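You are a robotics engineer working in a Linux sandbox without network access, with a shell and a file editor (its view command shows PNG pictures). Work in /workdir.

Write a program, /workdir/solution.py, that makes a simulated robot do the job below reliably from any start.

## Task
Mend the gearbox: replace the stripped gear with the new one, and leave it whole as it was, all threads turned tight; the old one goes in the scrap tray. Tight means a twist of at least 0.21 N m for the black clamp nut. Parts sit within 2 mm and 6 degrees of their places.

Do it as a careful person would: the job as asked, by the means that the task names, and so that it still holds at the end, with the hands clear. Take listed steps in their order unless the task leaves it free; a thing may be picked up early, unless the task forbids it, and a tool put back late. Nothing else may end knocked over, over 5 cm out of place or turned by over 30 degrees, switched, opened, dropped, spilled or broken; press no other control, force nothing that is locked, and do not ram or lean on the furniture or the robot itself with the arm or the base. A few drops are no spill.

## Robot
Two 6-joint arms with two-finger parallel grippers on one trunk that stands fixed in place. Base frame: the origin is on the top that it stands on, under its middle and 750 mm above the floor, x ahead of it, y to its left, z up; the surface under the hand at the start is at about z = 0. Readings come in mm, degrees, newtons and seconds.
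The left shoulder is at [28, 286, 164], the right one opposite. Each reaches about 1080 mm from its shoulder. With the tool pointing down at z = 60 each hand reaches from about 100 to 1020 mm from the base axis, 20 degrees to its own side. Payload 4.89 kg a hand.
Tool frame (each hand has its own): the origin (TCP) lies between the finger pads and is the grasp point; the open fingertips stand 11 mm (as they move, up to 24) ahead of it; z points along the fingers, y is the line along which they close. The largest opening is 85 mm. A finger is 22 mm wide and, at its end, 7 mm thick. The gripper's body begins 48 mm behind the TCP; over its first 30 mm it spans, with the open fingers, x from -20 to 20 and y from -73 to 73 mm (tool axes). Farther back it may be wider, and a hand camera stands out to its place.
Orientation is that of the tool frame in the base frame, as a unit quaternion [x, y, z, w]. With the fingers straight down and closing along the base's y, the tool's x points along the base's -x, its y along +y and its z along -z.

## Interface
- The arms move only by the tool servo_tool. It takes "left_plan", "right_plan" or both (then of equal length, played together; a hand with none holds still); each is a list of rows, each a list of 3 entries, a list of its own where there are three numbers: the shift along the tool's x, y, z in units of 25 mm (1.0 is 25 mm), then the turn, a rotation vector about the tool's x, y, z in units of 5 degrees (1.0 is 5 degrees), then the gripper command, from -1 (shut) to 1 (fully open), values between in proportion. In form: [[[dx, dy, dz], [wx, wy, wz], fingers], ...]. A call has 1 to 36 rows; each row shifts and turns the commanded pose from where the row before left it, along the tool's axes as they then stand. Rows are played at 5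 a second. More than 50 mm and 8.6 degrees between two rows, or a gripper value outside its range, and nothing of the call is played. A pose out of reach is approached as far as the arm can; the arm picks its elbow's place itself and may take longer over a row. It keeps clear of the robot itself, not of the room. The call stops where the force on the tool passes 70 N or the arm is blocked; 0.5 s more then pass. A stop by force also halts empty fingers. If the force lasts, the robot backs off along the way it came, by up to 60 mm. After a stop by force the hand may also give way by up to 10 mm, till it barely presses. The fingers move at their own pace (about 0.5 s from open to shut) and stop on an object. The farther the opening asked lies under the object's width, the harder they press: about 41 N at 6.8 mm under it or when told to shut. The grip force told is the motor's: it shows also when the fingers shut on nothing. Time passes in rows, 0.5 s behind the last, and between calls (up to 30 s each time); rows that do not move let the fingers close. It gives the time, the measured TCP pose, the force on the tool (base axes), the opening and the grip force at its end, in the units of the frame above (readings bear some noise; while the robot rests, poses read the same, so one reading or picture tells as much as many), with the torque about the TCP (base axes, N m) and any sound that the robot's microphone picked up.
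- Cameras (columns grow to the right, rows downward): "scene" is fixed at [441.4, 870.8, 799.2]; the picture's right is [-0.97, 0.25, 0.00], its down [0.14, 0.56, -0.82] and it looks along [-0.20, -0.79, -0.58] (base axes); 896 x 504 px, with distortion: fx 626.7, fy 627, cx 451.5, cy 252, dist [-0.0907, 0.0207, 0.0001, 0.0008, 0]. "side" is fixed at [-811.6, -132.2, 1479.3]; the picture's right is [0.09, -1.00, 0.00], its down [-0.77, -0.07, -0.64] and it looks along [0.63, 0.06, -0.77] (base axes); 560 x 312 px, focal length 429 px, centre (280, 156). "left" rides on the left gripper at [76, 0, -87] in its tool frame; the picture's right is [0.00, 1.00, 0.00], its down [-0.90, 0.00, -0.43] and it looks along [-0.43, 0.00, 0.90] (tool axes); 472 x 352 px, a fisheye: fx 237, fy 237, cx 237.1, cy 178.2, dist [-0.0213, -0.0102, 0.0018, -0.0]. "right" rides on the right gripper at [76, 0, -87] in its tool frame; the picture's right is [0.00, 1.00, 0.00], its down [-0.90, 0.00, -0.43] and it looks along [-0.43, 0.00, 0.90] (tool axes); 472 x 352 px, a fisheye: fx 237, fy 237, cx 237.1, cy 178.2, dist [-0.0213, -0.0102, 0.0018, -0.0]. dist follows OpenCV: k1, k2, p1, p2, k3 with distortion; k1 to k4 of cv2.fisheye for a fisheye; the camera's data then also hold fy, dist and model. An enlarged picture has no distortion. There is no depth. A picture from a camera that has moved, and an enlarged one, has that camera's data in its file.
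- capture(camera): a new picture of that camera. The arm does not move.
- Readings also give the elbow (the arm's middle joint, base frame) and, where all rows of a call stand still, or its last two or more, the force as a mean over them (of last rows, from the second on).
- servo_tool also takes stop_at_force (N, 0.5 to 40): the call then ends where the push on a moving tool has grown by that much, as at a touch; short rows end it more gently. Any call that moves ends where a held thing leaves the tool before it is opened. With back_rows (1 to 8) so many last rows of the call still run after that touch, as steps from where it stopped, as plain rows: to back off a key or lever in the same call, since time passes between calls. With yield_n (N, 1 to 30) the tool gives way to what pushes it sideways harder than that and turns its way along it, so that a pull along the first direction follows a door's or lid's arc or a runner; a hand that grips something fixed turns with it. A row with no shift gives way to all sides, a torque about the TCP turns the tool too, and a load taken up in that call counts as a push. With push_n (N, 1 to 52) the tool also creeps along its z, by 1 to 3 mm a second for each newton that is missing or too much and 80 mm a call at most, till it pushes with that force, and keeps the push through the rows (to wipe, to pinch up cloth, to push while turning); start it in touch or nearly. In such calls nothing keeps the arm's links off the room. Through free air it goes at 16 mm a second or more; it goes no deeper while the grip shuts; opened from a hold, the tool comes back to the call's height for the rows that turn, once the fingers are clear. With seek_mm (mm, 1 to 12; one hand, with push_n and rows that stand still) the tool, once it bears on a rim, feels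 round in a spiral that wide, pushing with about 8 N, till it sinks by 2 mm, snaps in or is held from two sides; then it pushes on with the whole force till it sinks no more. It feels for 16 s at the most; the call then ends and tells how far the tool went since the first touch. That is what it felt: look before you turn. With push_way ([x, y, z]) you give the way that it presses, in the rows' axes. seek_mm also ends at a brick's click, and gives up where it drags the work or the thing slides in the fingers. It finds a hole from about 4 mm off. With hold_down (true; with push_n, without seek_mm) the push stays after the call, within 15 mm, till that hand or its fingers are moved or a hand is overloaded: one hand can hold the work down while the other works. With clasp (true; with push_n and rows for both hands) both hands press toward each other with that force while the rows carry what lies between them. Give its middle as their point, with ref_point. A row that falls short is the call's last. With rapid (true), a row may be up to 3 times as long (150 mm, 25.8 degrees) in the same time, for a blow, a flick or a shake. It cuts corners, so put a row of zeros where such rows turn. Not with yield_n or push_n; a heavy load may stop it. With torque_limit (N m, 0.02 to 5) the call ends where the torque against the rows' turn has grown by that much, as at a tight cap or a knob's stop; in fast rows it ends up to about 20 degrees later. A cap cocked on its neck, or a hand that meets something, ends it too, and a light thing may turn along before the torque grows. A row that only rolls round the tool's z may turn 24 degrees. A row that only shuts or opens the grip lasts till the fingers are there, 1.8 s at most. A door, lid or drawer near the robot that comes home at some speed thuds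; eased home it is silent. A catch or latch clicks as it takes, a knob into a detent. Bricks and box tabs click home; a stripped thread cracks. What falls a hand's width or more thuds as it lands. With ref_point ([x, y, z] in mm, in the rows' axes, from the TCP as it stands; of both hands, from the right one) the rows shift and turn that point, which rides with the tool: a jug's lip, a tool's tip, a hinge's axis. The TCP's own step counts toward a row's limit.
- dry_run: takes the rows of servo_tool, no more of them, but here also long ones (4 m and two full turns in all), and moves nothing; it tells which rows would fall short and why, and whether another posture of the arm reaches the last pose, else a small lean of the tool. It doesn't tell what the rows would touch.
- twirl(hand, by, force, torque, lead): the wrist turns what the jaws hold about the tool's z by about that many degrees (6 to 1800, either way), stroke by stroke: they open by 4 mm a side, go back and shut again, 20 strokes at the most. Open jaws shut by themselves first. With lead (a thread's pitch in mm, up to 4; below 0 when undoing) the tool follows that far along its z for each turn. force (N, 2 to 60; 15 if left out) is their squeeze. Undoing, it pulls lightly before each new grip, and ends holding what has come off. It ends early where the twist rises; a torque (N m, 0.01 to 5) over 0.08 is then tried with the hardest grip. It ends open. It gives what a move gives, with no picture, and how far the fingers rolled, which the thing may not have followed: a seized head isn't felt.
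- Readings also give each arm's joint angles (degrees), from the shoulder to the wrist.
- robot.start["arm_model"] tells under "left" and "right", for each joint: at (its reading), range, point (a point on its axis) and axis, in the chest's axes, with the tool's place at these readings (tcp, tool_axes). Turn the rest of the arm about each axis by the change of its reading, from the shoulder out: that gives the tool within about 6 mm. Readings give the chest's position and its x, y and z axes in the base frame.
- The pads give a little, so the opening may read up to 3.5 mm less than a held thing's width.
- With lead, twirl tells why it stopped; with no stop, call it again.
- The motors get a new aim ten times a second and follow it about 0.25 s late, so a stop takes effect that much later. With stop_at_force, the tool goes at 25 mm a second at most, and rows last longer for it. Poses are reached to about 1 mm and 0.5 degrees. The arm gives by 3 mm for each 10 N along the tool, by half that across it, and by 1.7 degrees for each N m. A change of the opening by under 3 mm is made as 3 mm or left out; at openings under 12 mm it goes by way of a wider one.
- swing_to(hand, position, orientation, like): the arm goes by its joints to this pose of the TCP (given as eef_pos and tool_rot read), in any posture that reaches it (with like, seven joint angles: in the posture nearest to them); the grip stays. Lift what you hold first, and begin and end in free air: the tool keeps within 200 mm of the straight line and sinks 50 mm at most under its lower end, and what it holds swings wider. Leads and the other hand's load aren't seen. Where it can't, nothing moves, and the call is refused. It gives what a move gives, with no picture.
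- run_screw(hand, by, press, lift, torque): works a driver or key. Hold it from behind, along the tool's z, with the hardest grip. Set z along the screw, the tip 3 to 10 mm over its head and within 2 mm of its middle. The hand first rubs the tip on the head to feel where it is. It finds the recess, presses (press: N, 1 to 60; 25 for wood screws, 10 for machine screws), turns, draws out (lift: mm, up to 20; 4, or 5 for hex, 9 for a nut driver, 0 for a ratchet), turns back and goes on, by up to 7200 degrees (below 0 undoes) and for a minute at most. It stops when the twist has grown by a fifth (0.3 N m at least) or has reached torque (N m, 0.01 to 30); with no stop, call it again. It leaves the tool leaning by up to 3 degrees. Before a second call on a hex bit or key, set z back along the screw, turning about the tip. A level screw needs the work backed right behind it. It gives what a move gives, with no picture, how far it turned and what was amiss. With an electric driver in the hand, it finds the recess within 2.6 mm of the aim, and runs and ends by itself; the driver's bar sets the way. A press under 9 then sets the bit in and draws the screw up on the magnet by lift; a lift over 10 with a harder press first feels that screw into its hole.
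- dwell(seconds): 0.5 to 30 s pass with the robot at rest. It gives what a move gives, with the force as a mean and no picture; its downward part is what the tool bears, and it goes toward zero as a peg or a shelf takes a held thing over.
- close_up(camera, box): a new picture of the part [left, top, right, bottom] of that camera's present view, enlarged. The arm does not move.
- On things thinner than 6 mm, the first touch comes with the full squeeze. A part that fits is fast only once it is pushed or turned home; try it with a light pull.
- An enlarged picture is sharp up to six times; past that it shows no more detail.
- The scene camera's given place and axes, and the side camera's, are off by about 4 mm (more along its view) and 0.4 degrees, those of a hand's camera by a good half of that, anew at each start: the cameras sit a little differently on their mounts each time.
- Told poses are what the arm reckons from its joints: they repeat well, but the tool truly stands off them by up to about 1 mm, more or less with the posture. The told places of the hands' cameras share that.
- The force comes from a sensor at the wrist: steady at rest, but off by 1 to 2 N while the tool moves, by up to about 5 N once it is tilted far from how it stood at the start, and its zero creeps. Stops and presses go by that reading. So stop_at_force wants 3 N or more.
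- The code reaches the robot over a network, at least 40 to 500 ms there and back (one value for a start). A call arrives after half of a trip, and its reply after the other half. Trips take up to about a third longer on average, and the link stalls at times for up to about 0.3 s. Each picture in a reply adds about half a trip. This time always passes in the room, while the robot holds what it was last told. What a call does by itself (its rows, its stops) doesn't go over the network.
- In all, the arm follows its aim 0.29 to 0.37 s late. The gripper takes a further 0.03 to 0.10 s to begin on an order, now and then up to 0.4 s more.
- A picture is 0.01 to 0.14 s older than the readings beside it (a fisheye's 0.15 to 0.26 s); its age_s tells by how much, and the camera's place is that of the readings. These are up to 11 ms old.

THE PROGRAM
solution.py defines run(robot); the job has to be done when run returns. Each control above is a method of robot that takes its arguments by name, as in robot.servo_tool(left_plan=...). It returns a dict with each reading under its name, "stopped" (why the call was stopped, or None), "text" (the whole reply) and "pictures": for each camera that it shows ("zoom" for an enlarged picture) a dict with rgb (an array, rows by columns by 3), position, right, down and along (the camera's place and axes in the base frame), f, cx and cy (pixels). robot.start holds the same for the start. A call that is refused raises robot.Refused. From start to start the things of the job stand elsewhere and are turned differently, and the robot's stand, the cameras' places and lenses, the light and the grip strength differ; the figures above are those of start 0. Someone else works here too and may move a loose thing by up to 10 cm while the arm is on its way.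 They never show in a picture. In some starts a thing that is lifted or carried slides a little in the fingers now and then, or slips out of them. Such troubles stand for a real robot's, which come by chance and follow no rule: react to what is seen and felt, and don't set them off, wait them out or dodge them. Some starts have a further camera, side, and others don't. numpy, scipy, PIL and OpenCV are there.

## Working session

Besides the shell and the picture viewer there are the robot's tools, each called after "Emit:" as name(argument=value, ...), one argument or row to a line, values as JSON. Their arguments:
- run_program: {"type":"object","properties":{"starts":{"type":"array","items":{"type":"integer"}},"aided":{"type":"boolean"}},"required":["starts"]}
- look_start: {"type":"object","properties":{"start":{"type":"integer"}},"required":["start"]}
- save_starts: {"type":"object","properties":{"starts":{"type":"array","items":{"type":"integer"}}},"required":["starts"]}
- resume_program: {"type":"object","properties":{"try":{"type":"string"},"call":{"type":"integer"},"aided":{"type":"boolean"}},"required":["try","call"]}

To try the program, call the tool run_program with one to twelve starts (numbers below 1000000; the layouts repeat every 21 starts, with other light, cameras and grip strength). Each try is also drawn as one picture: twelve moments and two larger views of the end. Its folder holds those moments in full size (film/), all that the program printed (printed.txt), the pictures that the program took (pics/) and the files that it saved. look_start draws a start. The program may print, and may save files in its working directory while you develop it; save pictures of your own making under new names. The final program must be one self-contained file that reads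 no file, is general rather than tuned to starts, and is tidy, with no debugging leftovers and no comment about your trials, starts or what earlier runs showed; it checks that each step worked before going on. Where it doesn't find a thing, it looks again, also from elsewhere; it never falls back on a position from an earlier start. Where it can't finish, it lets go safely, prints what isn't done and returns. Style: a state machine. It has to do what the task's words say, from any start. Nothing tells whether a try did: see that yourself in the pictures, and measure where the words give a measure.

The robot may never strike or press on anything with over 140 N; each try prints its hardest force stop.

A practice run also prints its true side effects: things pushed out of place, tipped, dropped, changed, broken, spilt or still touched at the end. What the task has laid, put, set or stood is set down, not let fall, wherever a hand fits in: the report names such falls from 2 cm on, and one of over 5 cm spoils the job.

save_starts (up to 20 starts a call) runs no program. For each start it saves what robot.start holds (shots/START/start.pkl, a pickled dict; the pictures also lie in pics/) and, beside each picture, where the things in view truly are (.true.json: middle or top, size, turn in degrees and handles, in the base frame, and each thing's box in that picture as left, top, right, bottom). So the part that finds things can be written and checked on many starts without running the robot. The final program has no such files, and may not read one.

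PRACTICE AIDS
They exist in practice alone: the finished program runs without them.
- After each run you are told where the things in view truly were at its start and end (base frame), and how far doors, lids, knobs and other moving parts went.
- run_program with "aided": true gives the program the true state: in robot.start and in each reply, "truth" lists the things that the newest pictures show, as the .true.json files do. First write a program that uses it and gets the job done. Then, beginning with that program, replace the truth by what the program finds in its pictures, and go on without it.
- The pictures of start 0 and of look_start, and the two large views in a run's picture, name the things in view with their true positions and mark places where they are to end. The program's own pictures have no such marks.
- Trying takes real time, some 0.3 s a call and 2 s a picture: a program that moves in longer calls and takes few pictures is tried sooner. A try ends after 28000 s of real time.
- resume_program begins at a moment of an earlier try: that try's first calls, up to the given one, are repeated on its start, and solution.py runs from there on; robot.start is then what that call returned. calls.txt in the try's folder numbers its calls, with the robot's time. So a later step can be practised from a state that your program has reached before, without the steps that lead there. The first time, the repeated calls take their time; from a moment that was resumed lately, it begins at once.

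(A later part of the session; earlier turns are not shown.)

```bash
cd /workdir && cat src/i_job.py
```

```text
# ---------------------------------------------------------------------------------------------- the job

SNUG, TIGHT, TIGHT_ENOUGH = 0.12, 0.30, 0.25
THREAD_LENGTH, MOST_TURNS = 5.8, 12
STEEPEST_LEAN, TIPPED, RELAY_COST = 45, 8, 150.0
MOST_SETBACKS_IN_A_ROW, MOST_STEPS = 10, 400


class Mender:
    """The state machine. Each state is a method that checks its own result and returns the next state."""

    def __init__(self, robot):
        self.robot, self.hands = robot, [Hand(robot, "left"), Hand(robot, "right")]
        self.bench, self.room = Bench(), Room()
        self.planner = Planner(self.hands, self.room)
        self.eyes = Eyes(self.bench, self.room, self.planner)
        self.hand = self.hands[0]
        self.part = self.goal = self.grasp = self.target = self.taker = self.missing = None
        self.surveyed = self.giving_up = False
        self.nut_height = self.nut_twist = 0.0
        self.setbacks = self.seating_tries = 0

    def run(self):
        state, steps_left = self.survey, MOST_STEPS
        while state and steps_left:
            try:
                state = state()
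            except (Trouble, self.robot.Refused) as trouble:
                print(f"{state.__name__}: {trouble}")
                self.missing = getattr(trouble, "thing", self.missing)
                self.setbacks += 1
                state = self.recover
            steps_left -= 1
            if self.setbacks >= MOST_SETBACKS_IN_A_ROW or steps_left < 15:
                self.giving_up, steps_left = True, min(steps_left, 15)
        self.leave_off()

    # ---- getting to know the table

    def survey(self):
        """Looks over the table from high above; after a setback from other places."""
        for hand in self.hands:
            hand.move(raised(hand.aim, max(420 - hand.aim[2, 3], 0)))
        aside = 35 * (self.setbacks % 5)
        for hand in sorted(self.hands, key=lambda hand: hand.side * hand.aim[1, 3]):
            for x, y, yaw in ((470, 200 + aside, 90), (300 + aside, 130, 0), (300 + aside, 350 + aside, 0)):
                tool = pointing_down([x, y * hand.side, 440], yaw * hand.side, 25)
                self.planner.make_way(hand, [tool])
                self.planner.travel(hand, tool)
                self.eyes.overlook(hand)
        return self.identify

    def identify(self):
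        """Picks the things of the job out of the overviews and takes a closer look at them."""
        bench, eyes = self.bench, self.eyes
        scrap = red_tray(eyes.overviews, [300, 0], (380, 900))
        if scrap is None:
            raise Trouble("the scrap tray is not to be seen")
        cases, trays = eyes.guesses(bench.case), eyes.guesses(bench.spares)[:3 + 2 * self.setbacks]
        bench.scrap.pose, bench.spares.pose = scrap, trays[0]
        bench.move_case(cases[0])
        self.planner.things = bench.standing
        self.room.update(bench.standing())
        for tray in trays:
            if eyes.find(bench.new, raised(tray, bench.TRAY_FLOOR), tries=2):
                bench.spares.pose, bench.new.place = tray, "table"
                break
        else:
            raise Trouble("the new gear is not to be seen")
        if not any(eyes.find(bench.case, guess) for guess in cases):
            raise Trouble("the gearbox is not to be seen")
        self.room.update(bench.standing())
        self.surveyed, self.setbacks = True, 0
        return self.choose

    def search(self):
        """Finds a thing again that was moved or has fallen."""
        thing, bench, eyes = self.missing, self.bench, self.eyes
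        if not isinstance(thing, Part):
            found = eyes.find(thing, thing.pose)
        else:
            stood_upright = thing.place in ("table", "scrap") and self.setbacks < 3
            thing.place = "lost"
            aside = 170 * heading(100.0 * self.setbacks) * (self.setbacks > 3)
            found = (stood_upright and eyes.find(thing, thing.pose, 2)) or eyes.seek(thing, thing.pose[:3, 3] + aside)
            if found:
                bench.sort_in(thing)
        if not found:
            raise Trouble(f"the {thing.name} is not to be seen")
        self.missing = None
        return self.choose

    # ---- deciding

    def choose(self):
        """Picks the next part to move and where it goes."""
        bench = self.bench
        astray = [part for part in bench.parts if part.place in ("lost", "askew")]
        if self.giving_up or not self.undone():
            return self.withdraw
        if self.missing:
            return self.search
        if astray:
            self.part, self.goal = astray[-1], "table"
            if self.part.place == "lost":
                self.missing = self.part
                return self.search
        elif bench.old.place == "scrap":
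            self.part = next((part for part in bench.parts[2:] if part.place != "case"), bench.nut)
            self.goal = "case"
        else:
            self.part = bench.inside()[-1] if bench.old.place == "case" else bench.old
            self.goal = "scrap" if self.part is bench.old else "table"
        return self.approach

    def undone(self):
        bench = self.bench
        return ([f"the {bench.old.name} is not in the scrap tray"] * (bench.old.place != "scrap")
                + [f"the {part.name} is not in its place" for part in bench.parts[2:] if part.place != "case"]
                + ["the clamp nut has not been tightened"] * (self.nut_twist < TIGHT_ENOUGH))

    def targets(self):
        """The poses in which the part may end."""
        if self.goal == "case":
            return self.bench.seats(self.part)
        spots = [(0, 0)] + [(x, y) for x in (-20, 20) for y in (-12, 12)]
        return [self.bench.scrap.pose @ upright([x, y, self.bench.TRAY_FLOOR], yaw)
                for x, y in spots for yaw in range(0, 360, 60)]

    def stations(self, tool):
        """The poses that a hand passes to put a part down."""
        return [stood_off(tool, self.part.stand_off)] * (self.goal == "case") + [hovering(tool), tool]

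    def delivery(self, hand, grasp):
        """The cost of bringing the part straight to its goal by this grasp."""
        part, planner = self.part, self.planner
        if self.goal == "table":
            return 0.0
        if self.goal == "case" and abs(grasp.lean) > part.most_lean:
            return np.inf
        ends = np.array([self.stations(target @ grasp.tool) for target in self.targets()])
        costs = planner.costs(hand, ends, finger_balls(part.width + 14))
        return (costs + planner.effort(hand, part.pose @ grasp.tool, ends[:, -1])).min()

    def relay(self):
        """The cost of bringing the part to its goal by way of the table, and the hand that takes it on from there."""
        part = self.part
        yaws = part.grasp_yaws[::1 if part is self.bench.cover else 5]
        grasps = [part.grasp(yaw, lean) for yaw in yaws for lean in range(-STEEPEST_LEAN, STEEPEST_LEAN + 1, 15)]
        costs = [min(self.delivery(hand, grasp) for grasp in grasps) for hand in self.hands]
        return RELAY_COST * (1 + 2 * part.relays) + min(costs), self.hands[np.argmin(costs)]

    def drawbacks(self, grasps):
        """Rates grasps: the best come straight down, across the cover, and with room for the fingers."""
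        part, clutter, costs = self.part, self.bench.clutter(self.part), []
        for grasp in grasps:
            tool = part.pose @ grasp.tool
            cramped = 0 if part.place == "case" else max(3 - finger_room(tool, grasp.width, clutter), 0)
            lengthwise = abs(grasp.tool[0, 0]) if part is self.bench.cover else 0
            costs.append(1.5 * abs(grasp.lean) + 180 - tilt_of(tool) + 10 * lengthwise + 40 * cramped)
        return np.array(costs)

    def plan(self, hands):
        """Chooses the hand and its grasp. Where no hand reaches both ends, the part goes by way of the table."""
        part, planner = self.part, self.planner
        grasps = part.grasps(part.most_lean if part.place == "case" else STEEPEST_LEAN)
        if not grasps:
            raise Trouble(f"the {part.name} cannot be taken as it lies")
        tools = np.array([part.pose @ grasp.tool for grasp in grasps])
        drawbacks, relay, least = self.drawbacks(grasps), self.relay(), np.inf
        for hand in hands:
            costs = drawbacks + planner.costs(hand, [[tool, hovering(tool)] for tool in tools], finger_balls(50))
            costs += planner.effort(hand, hand.aim, tools) + 12 * (not hand.calibrated) + 4 * (hand.aim[2, 3] > 400)
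            if self.goal == "table" and len(hands) > 1:
                places, place_costs = self.parking_places(part, part.pose)
                costs += (place_costs + self.access(hand, places)).min()
            for index in np.argsort(costs):
                if costs[index] >= least:
                    break
                direct = self.delivery(hand, grasps[index])
                cost, taker = (direct, None) if direct < relay[0] else relay
                if costs[index] + cost < least:
                    least, self.hand, self.grasp, self.taker = costs[index] + cost, hand, grasps[index], taker
        if least == np.inf:
            raise Trouble(f"no hand reaches the {part.name}")
        return part.pose @ self.grasp.tool

    # ---- taking a part

    def approach(self):
        """Hovers over the part and measures it."""
        tool = self.plan(self.hands)
        self.hand.spread = WIDE_OPEN
        self.planner.make_way(self.hand, [hovering(tool), tool])
        self.planner.travel(self.hand, hovering(tool))
        if self.part.place != "askew":
            self.eyes.sight(self.hand, self.part)
        return self.take

    def take(self):
        """Comes down around the part and shuts the fingers on it."""
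        hand, part, bench = self.hand, self.part, self.bench
        tool = self.plan([hand])
        if apart(tool, hand.aim) > 6 or length(turn_of(inverse(tool) @ hand.aim)) > 8:
            self.planner.make_way(hand, [hovering(tool), tool])
            self.planner.travel(hand, hovering(tool))
        top = max(part.pose[2, 3] + part.size[2], {"case": 88, "askew": 100}.get(part.place, 0))
        way = unit(UP - tool[2, 1] * tool[:3, 1])
        clear = shift(*way * (top + 8 - part.pose[2, 3] - part.bite))
        hand.spread = self.grasp.width + 12
        hand.move(clear @ tool, 30)
        if part.place == "table":
            self.eyes.sight(hand, part)
            tool = part.pose @ self.grasp.tool
        hand.settle(clear @ tool, (0.6, 0.6, 1.0))
        blocked = hand.feel(tool, 6, 5) and length((hand.tool - tool)[:3, 3]) > 2
        if blocked or not hand.grip(part, self.grasp.width):
            self.planner.failed.append((hand, tool))
            if self.setbacks > 1:
                part.place = "lost"
            raise Trouble(f"the fingers did not get hold of the {part.name}")
        self.seating_tries = 0
        if part is bench.nut and apart(part.pose, bench.seats(part)[0]) < 3:
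            self.target, self.nut_twist, self.nut_height = bench.seats(part)[0], 0.0, part.pose[2, 3] - part.seat[2]
            return self.run_down if self.goal == "case" else self.unscrew
        return self.lift

    def thread_holds(self):
        """Pulls lightly at the nut."""
        return self.hand.feel(raised(self.hand.aim, 3), 3, 1)

    def turn_nut(self, roll, **options):
        """Rolls the wrist to an angle while following the thread. Tells whether the twist stopped it."""
        start = self.hand.posture().roll[0]
        stopped = self.hand.roll(roll - start, (roll - start) / 360, **options)
        self.nut_height -= (self.hand.posture().roll[0] - start) / 360
        return stopped

    def regrip(self, roll):
        """Lets go of the nut and takes it again with the wrist at another angle. Gives the twist read in between."""
        hand, nut = self.hand, self.bench.nut
        height = nut.seat[2] + np.clip(self.nut_height, 0, THREAD_LENGTH) + nut.grasp(0).tool[2, 3]
        point = [*carried(hand.tool, PINCH * UP)[:2], height]
        hand.set_fingers(nut.width + 8)
        hand.roll(roll - hand.posture().roll[0])
        hand.settle(pointing_down(point, yaw_of(hand.aim) + 180), (0.7, 0.7, 1.2))
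        idle = hand.twist
        hand.set_fingers(SHUT)
        return idle

    def unscrew(self):
        low, high = self.planner.roll_range(self.hand, self.hand.aim)
        while self.nut_height < MOST_TURNS:
            self.turn_nut(low)
            if not self.thread_holds():
                return self.lift
            self.regrip(high)
        raise Trouble("the nut does not come off")

    def lift(self):
        hand, part = self.hand, self.part
        if part.place == "table":
            hand.move(hovering(hand.aim), 25)
        elif not hand.draw_up(max(HOVER_HEIGHT, hand.aim[2, 3] + 20)):
            raise Trouble(f"the {part.name} is stuck")
        part.place = "hand"
        return self.carry

    def carry(self):
        """Decides what becomes of the held part."""
        if self.hand.holds_by_foot and not self.giving_up:
            return self.hand_over
        if self.taker or self.missing or self.giving_up or self.seating_tries >= 3 or self.setbacks >= 4:
            self.goal = "table"
        return self.aim if self.goal == "case" else self.set_down

    def hand_over(self):
        """Passes a part that is held by its foot to the other hand, which takes it by its top."""
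        giver, part, planner = self.hand, self.part, self.planner
        taker, back = planner.other(giver), shift(z=-HANDOVER_GAP)
        self.eyes.sight_load(giver)
        across = bearing(inverse(giver.hold)[:3, 1])
        yaws = sorted(part.grasp_yaws, key=lambda yaw: abs(wrap(yaw - across, 180)))[:2]
        taker.spread = part.width + 12
        pose, grasp = planner.meeting(giver, [part.grasp(yaw) for yaw in yaws])
        planner.make_way(giver, [pose @ inverse(giver.hold)])
        planner.travel(giver, pose @ inverse(giver.hold))
        self.eyes.sight_load(giver)
        part.pose = giver.tool @ giver.hold
        tool = part.pose @ grasp.tool
        planner.travel(taker, tool @ back)
        blocked = taker.feel(tool, 5, 5) and length((taker.tool - tool)[:3, 3]) > 4
        if blocked or not taker.grip(part, grasp.width):
            taker.move(tool @ back, 15)
            raise Trouble(f"the {taker.name} hand did not get hold of the {part.name}")
        self.hand = taker
        giver.let_go()
        giver.move(giver.aim @ back, 15)
        return self.carry

    # ---- putting a part down

    def pick_target(self, targets, costs=0.0):
        """Of poses for the held part, the one that the hand gets to best."""
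        hand = self.hand
        ends = np.array([self.stations(target @ inverse(hand.hold)) for target in targets])
        costs = costs + self.planner.costs(hand, ends, finger_balls(self.part.width + 14))
        costs += self.planner.effort(hand, hand.aim, ends[:, -1])
        if costs.min() == np.inf:
            self.goal = "table"
            raise Trouble(f"the {hand.name} hand reaches no place for the {self.part.name}")
        self.planner.make_way(hand, ends[costs.argmin()])
        return targets[costs.argmin()]

    def parking_places(self, part, here, taker=None):
        """Poses for a part on bare table, and their drawbacks. The best are near, roomy and behind nothing tall."""
        spots = self.room.floor[::2, ::2].reshape(-1, 3)
        spots = spots[(self.room.bare_radius(spots) > 40) & (length(spots - here[:3, 3]) < 600) & (spots[:, 0] > 70)]
        yaws = yaw_of(here) + np.arange(0, 360, 30 if part is self.bench.cover else 90)
        poses = np.array([upright(spot, yaw) for spot in spots for yaw in yaws]).reshape(-1, 4, 4)
        footprint = riding(poses, np.vstack([part.balls(), [0, 0, 10, 38]]))
        room = np.min([self.room.bare_radius(footprint[..., :3])]
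                      + [thing.level_distance(footprint[..., :3]) for thing in self.bench.standing()], 0)
        room = (room - footprint[..., 3]).min(1)
        costs = length(poses[:, :2, 3] - here[:2, 3]) / 35 + 0.4 * np.maximum(45 - room, 0) + 1e6 * (room < 10)
        lanes = rod(hovering(here)[:3, 3], poses[:, :3, 3] + HOVER_HEIGHT * UP, 85, 10)[:, 1:-1]
        costs += part.size[0] / 200 * np.clip(-self.room.gaps(lanes).min(1), 0, 50)
        if taker:
            distance = length((poses[:, :3, 3] - shoulder_of(taker.side))[:, :2])
            costs += 1e6 * ((distance < 270) | (distance > 850))
        best = [index for index in np.argsort(costs)[:120 * len(yaws)] if costs[index] < 1e6]
        if not best:
            raise Trouble(f"there is no free place for the {part.name}")
        return poses[best], costs[best] + (self.access(taker, poses[best]) if taker else 0)

    def hindrance(self, poses):
        """How much a part at each of these poses is in the way of the cover, to its parking place or back from it."""
        cover, end = self.bench.cover, self.bench.cover.pose
        if cover.place == "case":
            places, costs = self.parking_places(cover, cover.pose)
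            costs += np.min([self.access(hand, places) + self.access(hand, [cover.pose]) for hand in self.hands], 0)
            end = places[costs.argmin()]
        lane = np.linspace(self.bench.case.pose[:3, 3], carried(end, [cover.middle, 0, 0]), 12)
        return 0.25 * np.clip(150 - length(poses[:, None, :3, 3] - lane).min(1), 0, 60)

    def access(self, hand, poses):
        """What it costs a hand to reach straight down to each of these poses."""
        tools = [[pointing_down(pose[:3, 3] + height * UP) for height in (35, HOVER_HEIGHT)] for pose in poses]
        return np.minimum(self.planner.costs(hand, tools, finger_balls(50)), RELAY_COST)

    def set_down(self):
        """Lowers the held part onto the table or into the scrap tray until it stands."""
        hand, part, bench = self.hand, self.part, self.bench
        if self.goal == "scrap":
            targets = self.targets()
            self.target = self.pick_target(targets, np.array([0.5 * apart(t, bench.scrap.pose) for t in targets]))
        else:
            places, costs = self.parking_places(part, hand.aim @ hand.hold, self.taker)
            if part is bench.nut:
                costs += self.hindrance(places)
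            if hand.holds_by_foot:
                places = places @ shift(z=part.size[2]) @ turn(x=180)
            self.target = self.pick_target(places, costs)
        self.planner.travel(hand, hovering(self.target @ inverse(hand.hold)))
        if self.eyes.sight_load(hand) > TIPPED:
            return self.carry
        if self.goal == "scrap":
            self.eyes.sight_scrap_tray(hand, self.target)
        tool = self.target @ inverse(hand.hold)
        touched = hand.feel(raised(tool, 10), 5, 5) or hand.feel(raised(tool, -9), 4)
        if not touched or self.height() > min(7 + 4 * self.setbacks, 22):
            self.planner.failed += [(hand, tool)] * 2
            raise Trouble(f"the {part.name} did not come to stand where it should")
        return self.release

    def release(self):
        """Lets go, draws back and sees that the part stands where it should."""
        hand, part = self.hand, self.part
        hand.let_go()
        part.pose, part.place, part.relays = self.target, self.goal, part.relays + bool(self.taker)
        hand.move(hovering(hand.aim), 30)
        hand.set_fingers(WIDE_OPEN)
        if hand.calibrated:
            self.eyes.sight(hand, part)
        elif not self.eyes.find(part, part.pose):
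            raise Missing(part)
        self.setbacks = 0
        return self.choose

    # ---- building up

    def aim(self):
        """Measures the gearbox and the held part, and brings the part over its seat."""
        hand = self.hand
        target = self.pick_target(self.targets())
        self.planner.travel(hand, stood_off(target @ inverse(hand.hold), self.part.stand_off))
        if self.eyes.sight_load(hand) > TIPPED:
            return self.carry
        self.eyes.sight_case(hand)
        self.target = min(self.targets(), key=lambda seat: abs(wrap(yaw_of(seat) - yaw_of(target))))
        hand.move(hovering(self.target @ inverse(hand.hold)), 30)
        return self.seat

    def height(self):
        """How far the held part is above its target."""
        return (self.hand.tool @ self.hand.hold)[2, 3] - self.target[2, 3]

    def sink(self):
        """Lowers the held part as far as it goes; where it catches on a shaft's edge, a firmer push follows."""
        hand = self.hand
        for _ in range(3):
            if not hand.feel(raised(hand.aim, -self.height() - 9), 5):
                raise Trouble(f"nothing was felt under the {self.part.name}")
            caught = self.height()
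            if caught < 9:
                return
            hand.feel(raised(hand.aim, -5), 9, 1)
            if self.height() > caught - 1:
                return

    def seat(self):
        """Lowers the part onto its shaft, feeling for the hole and turning teeth into mesh where need be."""
        hand, part, bench = self.hand, self.part, self.bench
        self.seating_tries += 1
        entry = {bench.new: 87, bench.output: 90, bench.cover: 98, bench.nut: 87}[part] - part.seat[2]
        above = raised(self.target @ inverse(hand.hold), entry + 5)
        hand.feel(above, 6, 5)
        hand.settle(above)
        self.sink()
        if part is bench.nut:
            return self.catch_thread
        if self.height() > 13:
            hand.press([hand.aim] * 3, 6, seek_mm=3)
            self.sink()
        for angle in (1, -2, 3, -4) if part is bench.cover else (4, -8, 12):
            if 4 < self.height() < 13:
                held = hand.aim @ hand.hold
                turns = np.linspace(0, angle, abs(angle) + 1)[1:]
                hand.press([held @ turn(z=by) @ inverse(hand.hold) for by in turns], 4)
        if 1.2 < self.height() <= 4:
            hand.press([hand.aim] * 2, 6)
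        if self.height() > 4:
            raise Trouble(f"the {part.name} did not go home")
        return self.release

    def catch_thread(self):
        """Sees that the nut has taken its thread. Where it has tipped in the fingers, they take it anew."""
        hand, nut = self.hand, self.part
        if not self.thread_holds():
            hand.feel(raised(hand.aim, -8), 4)
            hand.press([hand.aim] * 3, 8, seek_mm=4)
            if not self.thread_holds():
                raise Trouble("the nut did not catch its thread")
        hand.follow([raised(hand.aim, -1)])
        nut.pose, nut.place, self.nut_height = self.target, "case", THREAD_LENGTH
        if tilt_of(hand.aim) < 177:
            self.regrip(hand.posture().roll[0])
        return self.run_down

    def run_down(self):
        """Screws the nut down stroke by stroke until it feels snug."""
        low, high = self.planner.roll_range(self.hand, self.hand.aim)
        while self.nut_height > THREAD_LENGTH - MOST_TURNS:
            if self.turn_nut(high, torque_limit=SNUG):
                return self.tighten
            self.regrip(low)
        raise Trouble("the nut does not run down")

    def tighten(self):
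        """Turns on in small steps until the wrist reads a twist well over the one asked for."""
        hand, twists = self.hand, []
        low, high = self.planner.roll_range(hand, hand.aim)
        idle = self.regrip(max(min(hand.posture().roll[0], high - 70), low))
        while len(twists) < 17:
            hand.roll(4)
            twists.append(hand.twist - idle)
            held = min(twists[-2:]) if len(twists) > 1 else 0.0
            levelled = np.median(twists[-5:]) if len(twists) > 9 else 0.0
            if held > TIGHT or levelled > TIGHT_ENOUGH:
                self.nut_twist = max(held, levelled)
                return self.release
            if len(twists) > 5 and np.median(twists[-3:]) < 0.7 * SNUG:
                return self.run_down
        raise Trouble("the nut does not get tight")

    # ---- setbacks and ending

    def recover(self):
        """Gets the hand clear after a setback and takes up the work as the bench now stands."""
        hand = self.hand
        if self.setbacks > 1:
            self.planner.failed.append((hand, hand.aim))
        if hand.load and hand.load.place != "hand":
            hand.let_go()
        if not hand.draw_up(HOVER_HEIGHT) and hand.load:
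            hand.load.pose, hand.load.place = hand.tool @ hand.hold, "lost"
            return self.recover
        if not hand.load:
            hand.set_fingers(WIDE_OPEN)
        if self.missing is self.bench.case:
            hand.calibrated = False
        if self.part and self.part.place == "askew":
            self.part.place = "lost"
        if hand.load:
            return self.carry
        if not self.surveyed and not self.giving_up:
            return self.survey
        return self.choose if self.setbacks % 2 else self.withdraw

    def withdraw(self):
        """Takes the hands up and out of the way, for a fresh start or for good."""
        for hand in self.hands:
            if hand.aim[2, 3] < 400:
                self.planner.clears(hand, self.planner.rests(hand)[:1])
                if not self.planner.retires(hand):
                    raise Trouble(f"the {hand.name} arm found no way up")
        return self.choose if self.undone() and not self.giving_up else self.stand_back

    def stand_back(self):
        """Swings the raised arms inward, which draws the shoulders' housings back from what is on the table."""
        for hand in self.hands:
            if not any(self.planner.gets_to(hand, waiting(hand.side, swing)) for swing in (-12, 0)):
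                print(f"The {hand.name} arm stays where it is.")

    def leave_off(self):
        """Puts down what a hand may still hold, and tells how the job stands."""
        for hand in self.hands:
            if hand.load:
                hand.feel(raised(hand.aim, -hand.aim[2, 3]), 4, 5)
                hand.let_go()
                hand.draw_up(HOVER_HEIGHT)
        if self.undone():
            print(f"Not done: {'; '.join(self.undone())}.")
        else:
            print(f"The gearbox is mended; its nut was turned to {self.nut_twist:.2f} N m.")


def run(robot):
    Mender(robot).run()
```

```bash
cd /workdir && cat src/f_hand.py && sed -n 120,288p src/d_things.py
```

```text
# ---------------------------------------------------------------------------------------------- hands

WIDE_OPEN, SHUT = 85.0, 0.0
PINCH = 18.0  # how far ahead of the TCP the pads bear on a held part


class Trouble(Exception):
    """A step did not go as planned."""


class Missing(Trouble):
    """A thing is not where it was thought to be."""

    def __init__(self, thing):
        super().__init__(f"the {thing.name} is not where it was expected")
        self.thing = thing


def between(start, goal, pace=45.0, roll=0.0, count=None):
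    """Poses a row apart from start to goal. Of the ways round the tool's axis it takes the one nearest to roll."""
    tilt = turn_of(tipping(start[:3, 2], goal[:3, 2]))
    twist = roll + wrap(yaw_of(inverse(turn(*tilt) @ start) @ goal) - roll)
    way = goal[:3, 3] - start[:3, 3]
    count = count or int(max(length(way) / pace, np.hypot(length(tilt), twist) / 8.3)) + 1
    facing_only = shift(*-start[:3, 3]) @ start
    return [shift(*start[:3, 3] + share * way) @ turn(*share * tilt) @ facing_only @ turn(z=share * twist)
            for share in np.arange(1, count + 1) / count]


def subdivided(start, track, pace):
    return [pose for before, after in zip([start, *track], track) for pose in between(before, after, pace)]


def raised(pose, by):
    return shift(z=by) @ pose


def finger_balls(opening):
    return np.vstack([rod([0, side * (opening / 2 + 12), -40], [0, side * opening / 2, fingertip(opening) - 11], 11, 4)
                      for side in (1, -1)])


def finger_room(tool, width, points):
    """How far points stay from fingers that come down on something this wide."""
    x, y, z = carried(inverse(tool), points).T
    behind = fingertip(width) - z
    return np.max([np.abs(x) - 11, np.abs(y) - width / 2 - 14 - 0.3 * behind, -behind], 0).min()


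class Hand:
    """One arm with its gripper and camera. `aim` is the commanded pose of the tool and `tool` the measured one."""

    def __init__(self, robot, name):
        self.robot, self.name, self.side = robot, name, 1 if name == "left" else -1
        self.read(robot.start)
        self.aim, self.spread = self.tool, min(self.opening, WIDE_OPEN)
        self.load = self.hold = None
        self.mount_error, self.calibrated = np.eye(4), False
        self.lens = self.view_of(robot.start["pictures"][name])

    def read(self, reply):
        self.tool = shift(*reply[f"{self.name}_eef_pos"])
        self.tool[:3, :3] = Rotation.from_quat(reply[f"{self.name}_tool_rot"]).as_matrix()
        self.opening = reply[f"{self.name}_opening"]
        self.force = np.array(reply[f"{self.name}_wrist_force"])
        self.twist = reply[f"{self.name}_wrist_torque"][2]

    @property
    def holds_by_foot(self):
        return self.hold[2, 2] > 0

    def posture(self, tool=None):
        return Posture(self.side, (self.aim if tool is None else tool)[None])

    def roll_between(self, start, end):
        return (self.posture(end).roll - self.posture(start).roll)[0]

    def through(self, *corners):
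        """A track from the aim that rests for a row at each corner, and does not roll the wrist past its end."""
        track = [self.aim]
        for corner in corners:
            if not np.allclose(corner, track[-1], atol=0.01):
                track += between(track[-1], corner, roll=self.roll_between(track[-1], corner)) + [corner]
        return track[1:-1] or [corners[-1]]

    def rows(self, track):
        steps = [inverse(before) @ after for before, after in zip([self.aim, *track], track)]
        fingers = min(self.spread / WIDE_OPEN * 2 - 1, 1.0)
        return {f"{self.name}_plan": [[np.round(step[:3, 3] / 25, 6).tolist(), np.round(turn_of(step) / 5, 6).tolist(),
                                       fingers] for step in steps]}

    def can_follow(self, track):
        sparse = track[::-(len(track) // 36 + 1)][::-1]
        return "fall short" not in self.robot.dry_run(**self.rows(sparse))["text"]

    def follow(self, track, **options):
        """Plays a track of poses, one to a row. Tells whether the call was stopped on the way."""
        for first in range(0, len(track), 36):
            start, rows = self.aim, track[first:first + 36]
            reply = self.robot.servo_tool(**self.rows(rows), **options)
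            self.read(reply)
            stopped = reply["stopped"]
            self.aim = self.tool if stopped or "push_n" in options else rows[-1]
            if stopped and "row's line" in stopped:
                self.aim = min(subdivided(start, rows, 0.2), key=lambda pose: length(pose[:3, 3] - self.tool[:3, 3]))
            if self.load and self.spread == SHUT and self.opening < 3:
                self.lose_load(start)
            if stopped:
                return True
        return False

    def retrace(self, track):
        """Goes a few rows back along a track on which it was stopped."""
        nearest = np.argmin([length((pose - self.aim)[:3, 3]) + length(turn_of(inverse(pose) @ self.aim))
                             for pose in track])
        self.follow(track[max(nearest - 3, 0):max(nearest, 1)][::-1])

    def lose_load(self, start):
        """Notes that the held part has fallen, a little way back from where the hand has stopped."""
        part, back = self.load, (start - self.tool)[:3, 3]
        point = (self.tool @ self.hold)[:3, 3] + unit(back) * min(length(back) / 2, 50)
        part.pose, part.place, self.load = shift(*point[:2]), "lost", None
        raise Trouble(f"the {part.name} slipped out of the fingers")

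    def grip(self, part, width):
        """Shuts the fingers on a part; opens them again if what they close on is not as wide as it should be."""
        self.set_fingers(SHUT)
        if abs(self.opening - width) > 3:
            self.set_fingers(max(self.opening, width) + 12)
            return False
        self.load, self.hold = part, inverse(self.tool) @ part.pose
        self.hold[1, 3] = 0
        return True

    def let_go(self):
        self.set_fingers(self.opening + 12)
        self.load = None

    def go(self, track):
        if self.follow(track + track[-1:]):
            raise Trouble(f"the {self.name} arm was stopped on its way")

    def move(self, goal, pace=45.0):
        self.go(between(self.aim, goal, pace))

    def feel(self, goal, force, pace=2.0):
        """Moves until something resists; tells whether it did."""
        return self.follow(between(self.aim, goal, pace) + [goal], stop_at_force=force)

    def press(self, track, force, **options):
        self.follow(track, push_n=force, push_way=np.round(-self.aim[2, :3], 4).tolist(), **options)

    def roll(self, angle, advance=0.0, **options):
        count = int(abs(angle) / 23.5) + 1
        shares = np.arange(1, count + 1) / count
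        return self.follow([self.aim @ upright(share * advance * UP, share * angle) for share in shares], **options)

    def draw_up(self, height):
        """Rises gently to a height; where something catches, eases off and wiggles. Tells whether it got there."""
        for wiggle in (2, -4, 4, -2):
            if self.aim[2, 3] > height - 1 or not self.feel(raised(self.aim, height - self.aim[2, 3]), 5, 5):
                return True
            for _ in range(5):
                if self.force[2] < -4.5:
                    self.move(raised(self.aim, -2))
            self.roll(wiggle)
        return False

    def set_fingers(self, spread):
        self.spread = spread
        self.follow([self.aim])

    def settle(self, goal, within=(0.25, 0.25, 1.0)):
        """Brings the tool in free air closer to a nearby goal than the arm's least step, by small detours."""
        for _ in range(5):
            off, turned = self.tool[:3, 3] - self.aim[:3, 3], turn_of(inverse(self.aim) @ self.tool)
            self.aim = shift(*off - off.clip(-0.3, 0.3)) @ self.aim @ turn(*turned - turned.clip(-0.2, 0.2))
            miss = self.tool[:3, 3] - goal[:3, 3]
            wide = np.abs(miss) > within
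            if not wide.any() and length(turn_of(inverse(goal) @ self.tool)) < 0.5:
                return
            self.go(between(self.aim, shift(*-2 * np.sign(miss) * wide) @ goal) + [goal])

    def tips(self):
        """The fingers and their load, as balls in the tool frame."""
        if not self.load:
            return finger_balls(self.spread)
        return np.vstack([finger_balls(self.opening), riding(self.hold[None], self.load.balls())[0]])

    def body(self, tools=None):
        """The whole arm as balls, at its aim or at each of several tool poses."""
        tools = self.aim[None] if tools is None else tools
        return np.hstack([Posture(self.side, tools).whole, riding(tools, self.tips())])

    def view_of(self, picture):
        view = View(picture, self.mount_error, self.tool, self.opening)
        view.screens = self.load.screens(self.tool @ self.hold) if self.load else []
        return view

    def look(self):
        return self.view_of(self.robot.capture(camera=self.name)["pictures"][self.name])

    def look_at(self, point, half):
        """An enlarged picture of what lies within `half` of a point."""
        local = carried(inverse(self.lens.told) @ self.lens.tool @ inverse(self.tool), point)
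        size = np.array(self.lens.rgb.shape[1::-1])
        reach = int(np.clip(self.lens.data["f"] * np.arctan(half / length(local)), 30, size[1] / 2))
        centre = np.clip(self.lens.pixels(local), reach, size - reach).astype(int)
        box = np.concatenate([centre - reach, centre + reach]).tolist()
        return self.view_of(self.robot.close_up(camera=self.name, box=box)["pictures"]["zoom"])


    outline = np.vstack([rectangle(156, 92, 3.7, -32, spacing=4), boss, circle(3.45, 4, -48)])
    ring = from_beneath(np.vstack([circle(18.8, 0), circle(12.2, 0)]))
    underside = np.vstack([from_beneath(rectangle(156, 92, 0.3, -32, spacing=4)), ring])
    return Part("cover", (156, 92, 16), outline, discs=((18.5, 4), (18.5, 15.55)), middle=-32,
                rims=np.vstack([boss, from_beside(circle(19, 4)), ring]), underside=underside, seat=(32, 0, 76),
                width=38, bite=6, least_likeness=0.52, seat_yaws=(0,))


def clamp_nut():
    top, bottom, foot = circle(14.75, 25), circle(14.85, 14.8), circle(7.3, 0)
    outline = np.vstack([top, from_beside(bottom), circle(3.25, 26)])
    rims = np.vstack([from_beside(foot), from_beneath(np.vstack([circle(14.6, 14.2), foot, circle(4, 0)]))])
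    underside = np.vstack([rims, from_beside(circle(14.6, 25.8)), flanks(7.3, 1, 13), flanks(14.9, 15, 25)])
    return Part("clamp nut", (30, 30, 26), outline, discs=((7, 0), (7, 7), (14.5, 14.8), (14.5, 25)), period=0,
                rims=np.vstack([outline, rims, from_beside(top)]), underside=underside, seat=(-16, 0, 80),
                width=30, bite=15, foot_width=15, most_lean=0, stand_off=0, seat_yaws=tuple(range(0, 360, 30)))


class Bench:
    """The things of the job and where they are."""
    TRAY_FLOOR, CASE_FLOOR = 4.0, 54.0

    def __init__(self):
        shafts = np.vstack([circle(3.0, 67.2, -56), circle(2.0, 86.7, -16), circle(3.05, 90.1, 32), circle(9, 65, 32)])
        self.case = Thing("gearbox", (170, 104, 76), np.vstack([shafts, rectangle(147.8, 84.5, 76, corner=6)]))
        self.shafts = Thing("shafts", (56, 8, 92), shafts, middle=8)
        self.scrap = Thing("scrap tray", (150, 130, 51), rectangle(149, 129, 24))
        self.spares = Thing("spares tray", (150, 130, 41), rectangle(149, 129, 14))
        self.pinion = Part("pinion", (27, 27, 10), teeth(12, 10), ((13, 10),), period=30, seat=(-56, 0, 54.2))
        self.old = middle_gear("stripped gear", "case")
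        self.new = middle_gear("new gear", "lost")
        self.output, self.cover, self.nut = output_gear(), clear_cover(), clamp_nut()
        self.parts = [self.pinion, self.old, self.new, self.output, self.cover, self.nut]
        self.case.pose = np.eye(4)
        for part in self.inside():
            part.pose = shift(*part.seat)

    def inside(self):
        return [part for part in self.parts if part.place == "case"]

    def standing(self):
        """The things whose places are known and that no hand holds."""
        parts = [part for part in self.parts if part.place not in ("hand", "lost")]
        return [self.case, self.shafts, self.scrap, self.spares, *parts]

    def move_case(self, pose):
        for part in self.inside():
            part.pose = pose @ inverse(self.case.pose) @ part.pose
        self.case.pose = self.shafts.pose = pose

    def case_outline(self, with_gears=True):
        parts = [placed(inverse(self.case.pose) @ part.pose, part.outline) for part in self.inside()
                 if with_gears or not part.toothed]
        return np.vstack([self.case.outline, *parts])

    def case_sketch(self):
        """The gearbox as it looks from too far to make out teeth."""
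        rounds = [circle(radius, part.seat[2] + z, part.seat[0]) for part in self.inside()
                  for radius, z in part.discs if z > 7]
        return np.vstack([rectangle(155, 91, 77, spacing=4), *rounds])

    def screens(self):
        return [screen for part in self.inside() for screen in part.screens(part.pose)]

    def clutter(self, part):
        """Points on all that the fingers may meet around a part."""
        floor = self.nut.seat[2] if self.cover.place == "case" else self.CASE_FLOOR
        sheets = [grid(part.pose[:3, 3] * [1, 1, 0], 70, 5), carried(self.case.pose, grid(floor * UP, (75, 45), 5))]
        return np.vstack([sheet.reshape(-1, 3) for sheet in sheets]
                         + [carried(thing.pose, thing.outline[:, 0]) for thing in self.standing() if thing is not part])

    def is_seated(self, part):
        off = inverse(self.case.pose @ shift(*part.seat)) @ part.pose
        return length(off[:3, 3]) < 1.6 and tilt_of(off) < 4 and (part is not self.cover or abs(yaw_of(off)) < 2.5)

    def sort_in(self, part):
        """Works out the place of a part that was found again, and levels its pose where it stands flat."""
        x, y, z = part.pose[:3, 3]
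        if self.is_seated(part):
            part.place, z = "case", part.seat[2]
        elif tilt_of(part.pose) * part.size[0] < 150 and z < self.TRAY_FLOOR + 2:
            in_scrap = part is self.old and self.scrap.level_distance([x, y, z]) < -10
            sheets = [self.scrap, self.spares] + [self.cover] * (self.cover.place == "table")
            z = self.TRAY_FLOOR * any(sheet.level_distance([x, y, z]) < 0 for sheet in sheets)
            part.place = "scrap" if in_scrap else "table"
        else:
            part.place = "askew"
            return
        part.pose = upright([x, y, z], yaw_of(part.pose))

    def seats(self, part):
        """The poses in which a part sits in the case, a gear in mesh with the one that drives it."""
        phase = 0.0
        if part in (self.new, self.output):
            driver, count = (self.pinion, 28) if part is self.new else (self.new, 36)
            phase = -wrap(yaw_of(driver.pose) - yaw_of(self.case.pose), 30) * 12 / count
        return [self.case.pose @ upright(part.seat, phase + yaw) for yaw in part.seat_yaws]


def table_in(view):
    """Marks the bare table in a picture from high above: the largest smooth area of one tint near the stand."""
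    def slope(image):
        return np.hypot(cv2.Sobel(image, -1, 1, 0), cv2.Sobel(image, -1, 0, 1)) / 8

    def largest(mask):
        labels = ndimage.label(ndimage.binary_opening(mask, iterations=3))[0]
        near = view.sample(np.pad(labels[1:-1, 1:-1], 1).astype(np.float32), grid([150, 0, 0], (170, 700), 10))
        return labels == 1 + np.bincount(near.astype(int).ravel(), minlength=2)[1:].argmax()

    tone = cv2.GaussianBlur(view.tone, (0, 0), 0.9)
    light = tone.mean(2)
    tint = cv2.GaussianBlur(tone - light[..., None], (0, 0), 1.0)
    grain = np.maximum(140 / np.exp(light), 1)
    table = largest((np.hypot(slope(light), 3 * length(slope(tint)) / grain) < 0.028) & (view.rgb.max(2) > 25))
    table &= (length(tint - np.median(tint[table], 0)) < 0.13) & (light > np.median(light[table]) - 0.75)
    holes = ndimage.label(~largest(table))[0]
    return (holes == 0) | (np.bincount(holes.ravel())[holes] < 100)


class Room:
    """Where the table is bare and where the air above it is free. What has not been seen free counts as taken."""
    CELL, TALLEST, BEHIND_STAND, SHOULDER_ROOM, WALLS = 10.0, 280.0, -80.0, -120.0, (-190.0, 650.0)

    def __init__(self):
        self.floor = grid([170, 0, 0], (580, 1000), self.CELL)
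        self.cells = self.floor[:, :, None] + np.arange(0, self.TALLEST + 100, self.CELL)[:, None] * UP
        self.seen_free = self.cells[..., 2] > self.TALLEST
        self.steepest = np.full(self.floor.shape[:2], np.inf)
        self.open_above = np.zeros(self.floor.shape[:2], bool)
        self.update([])

    def add(self, view):
        table = np.pad(table_in(view)[1:-1, 1:-1], 1).astype(np.float32)
        free = view.sample(table, self.cells.reshape(len(self.cells), -1, 3)).reshape(self.seen_free.shape) > 0.5
        self.seen_free |= free
        slant = np.where(view.sees(self.floor), length((self.floor - view.eye)[..., :2]) / view.eye[2], np.inf)
        self.open_above = np.where(slant < self.steepest, free[..., 0], self.open_above)
        self.steepest = np.minimum(slant, self.steepest)

    def update(self, known):
        """Works out the distances to all that is neither free nor one of the known things."""
        harmless = np.any([self.open_above] + [thing.level_distance(self.floor) < 30 for thing in known], 0)
        taken = ~self.seen_free & ~harmless[..., None]
        edt = ndimage.distance_transform_edt
        self.distances = self.CELL * np.where(taken, 0.5 - edt(taken), edt(~taken) - 0.5)
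        self.bare = self.CELL * (edt(self.seen_free[..., 0] & ~taken.any(2)) - 0.5)
        self.back, self.open_behind = self._back_limits()

    def _back_limits(self):
        """How far back the arms can go, and how far they may safely.

        A stand at the table's edge has the open room behind it. Where the table goes on, unseen things may stand on
        it, and a wall may close it off.
        """
        x, widths = self.floor[:, 0, 0], (self.bare > 0).sum(1)
        edge = x[(x < 0) & (widths <= 0.36 * widths[np.abs(x) < 45].max())].max(initial=x[0]) + self.CELL
        return (edge, self.SHOULDER_ROOM) if edge < self.BEHIND_STAND else (self.WALLS[0], self.WALLS[0])

    def _look_up(self, table, points):
        index = np.moveaxis((points - self.floor[0, 0]) / self.CELL, -1, 0)[:table.ndim]
        return ndimage.map_coordinates(table, index, order=1, mode="nearest")

    def gaps(self, balls):
        return np.minimum(self._look_up(self.distances, balls[..., :3]), self.WALLS[1] - balls[..., 0]) - balls[..., 3]

    def bare_radius(self, points):
        return self._look_up(self.bare, points)
```

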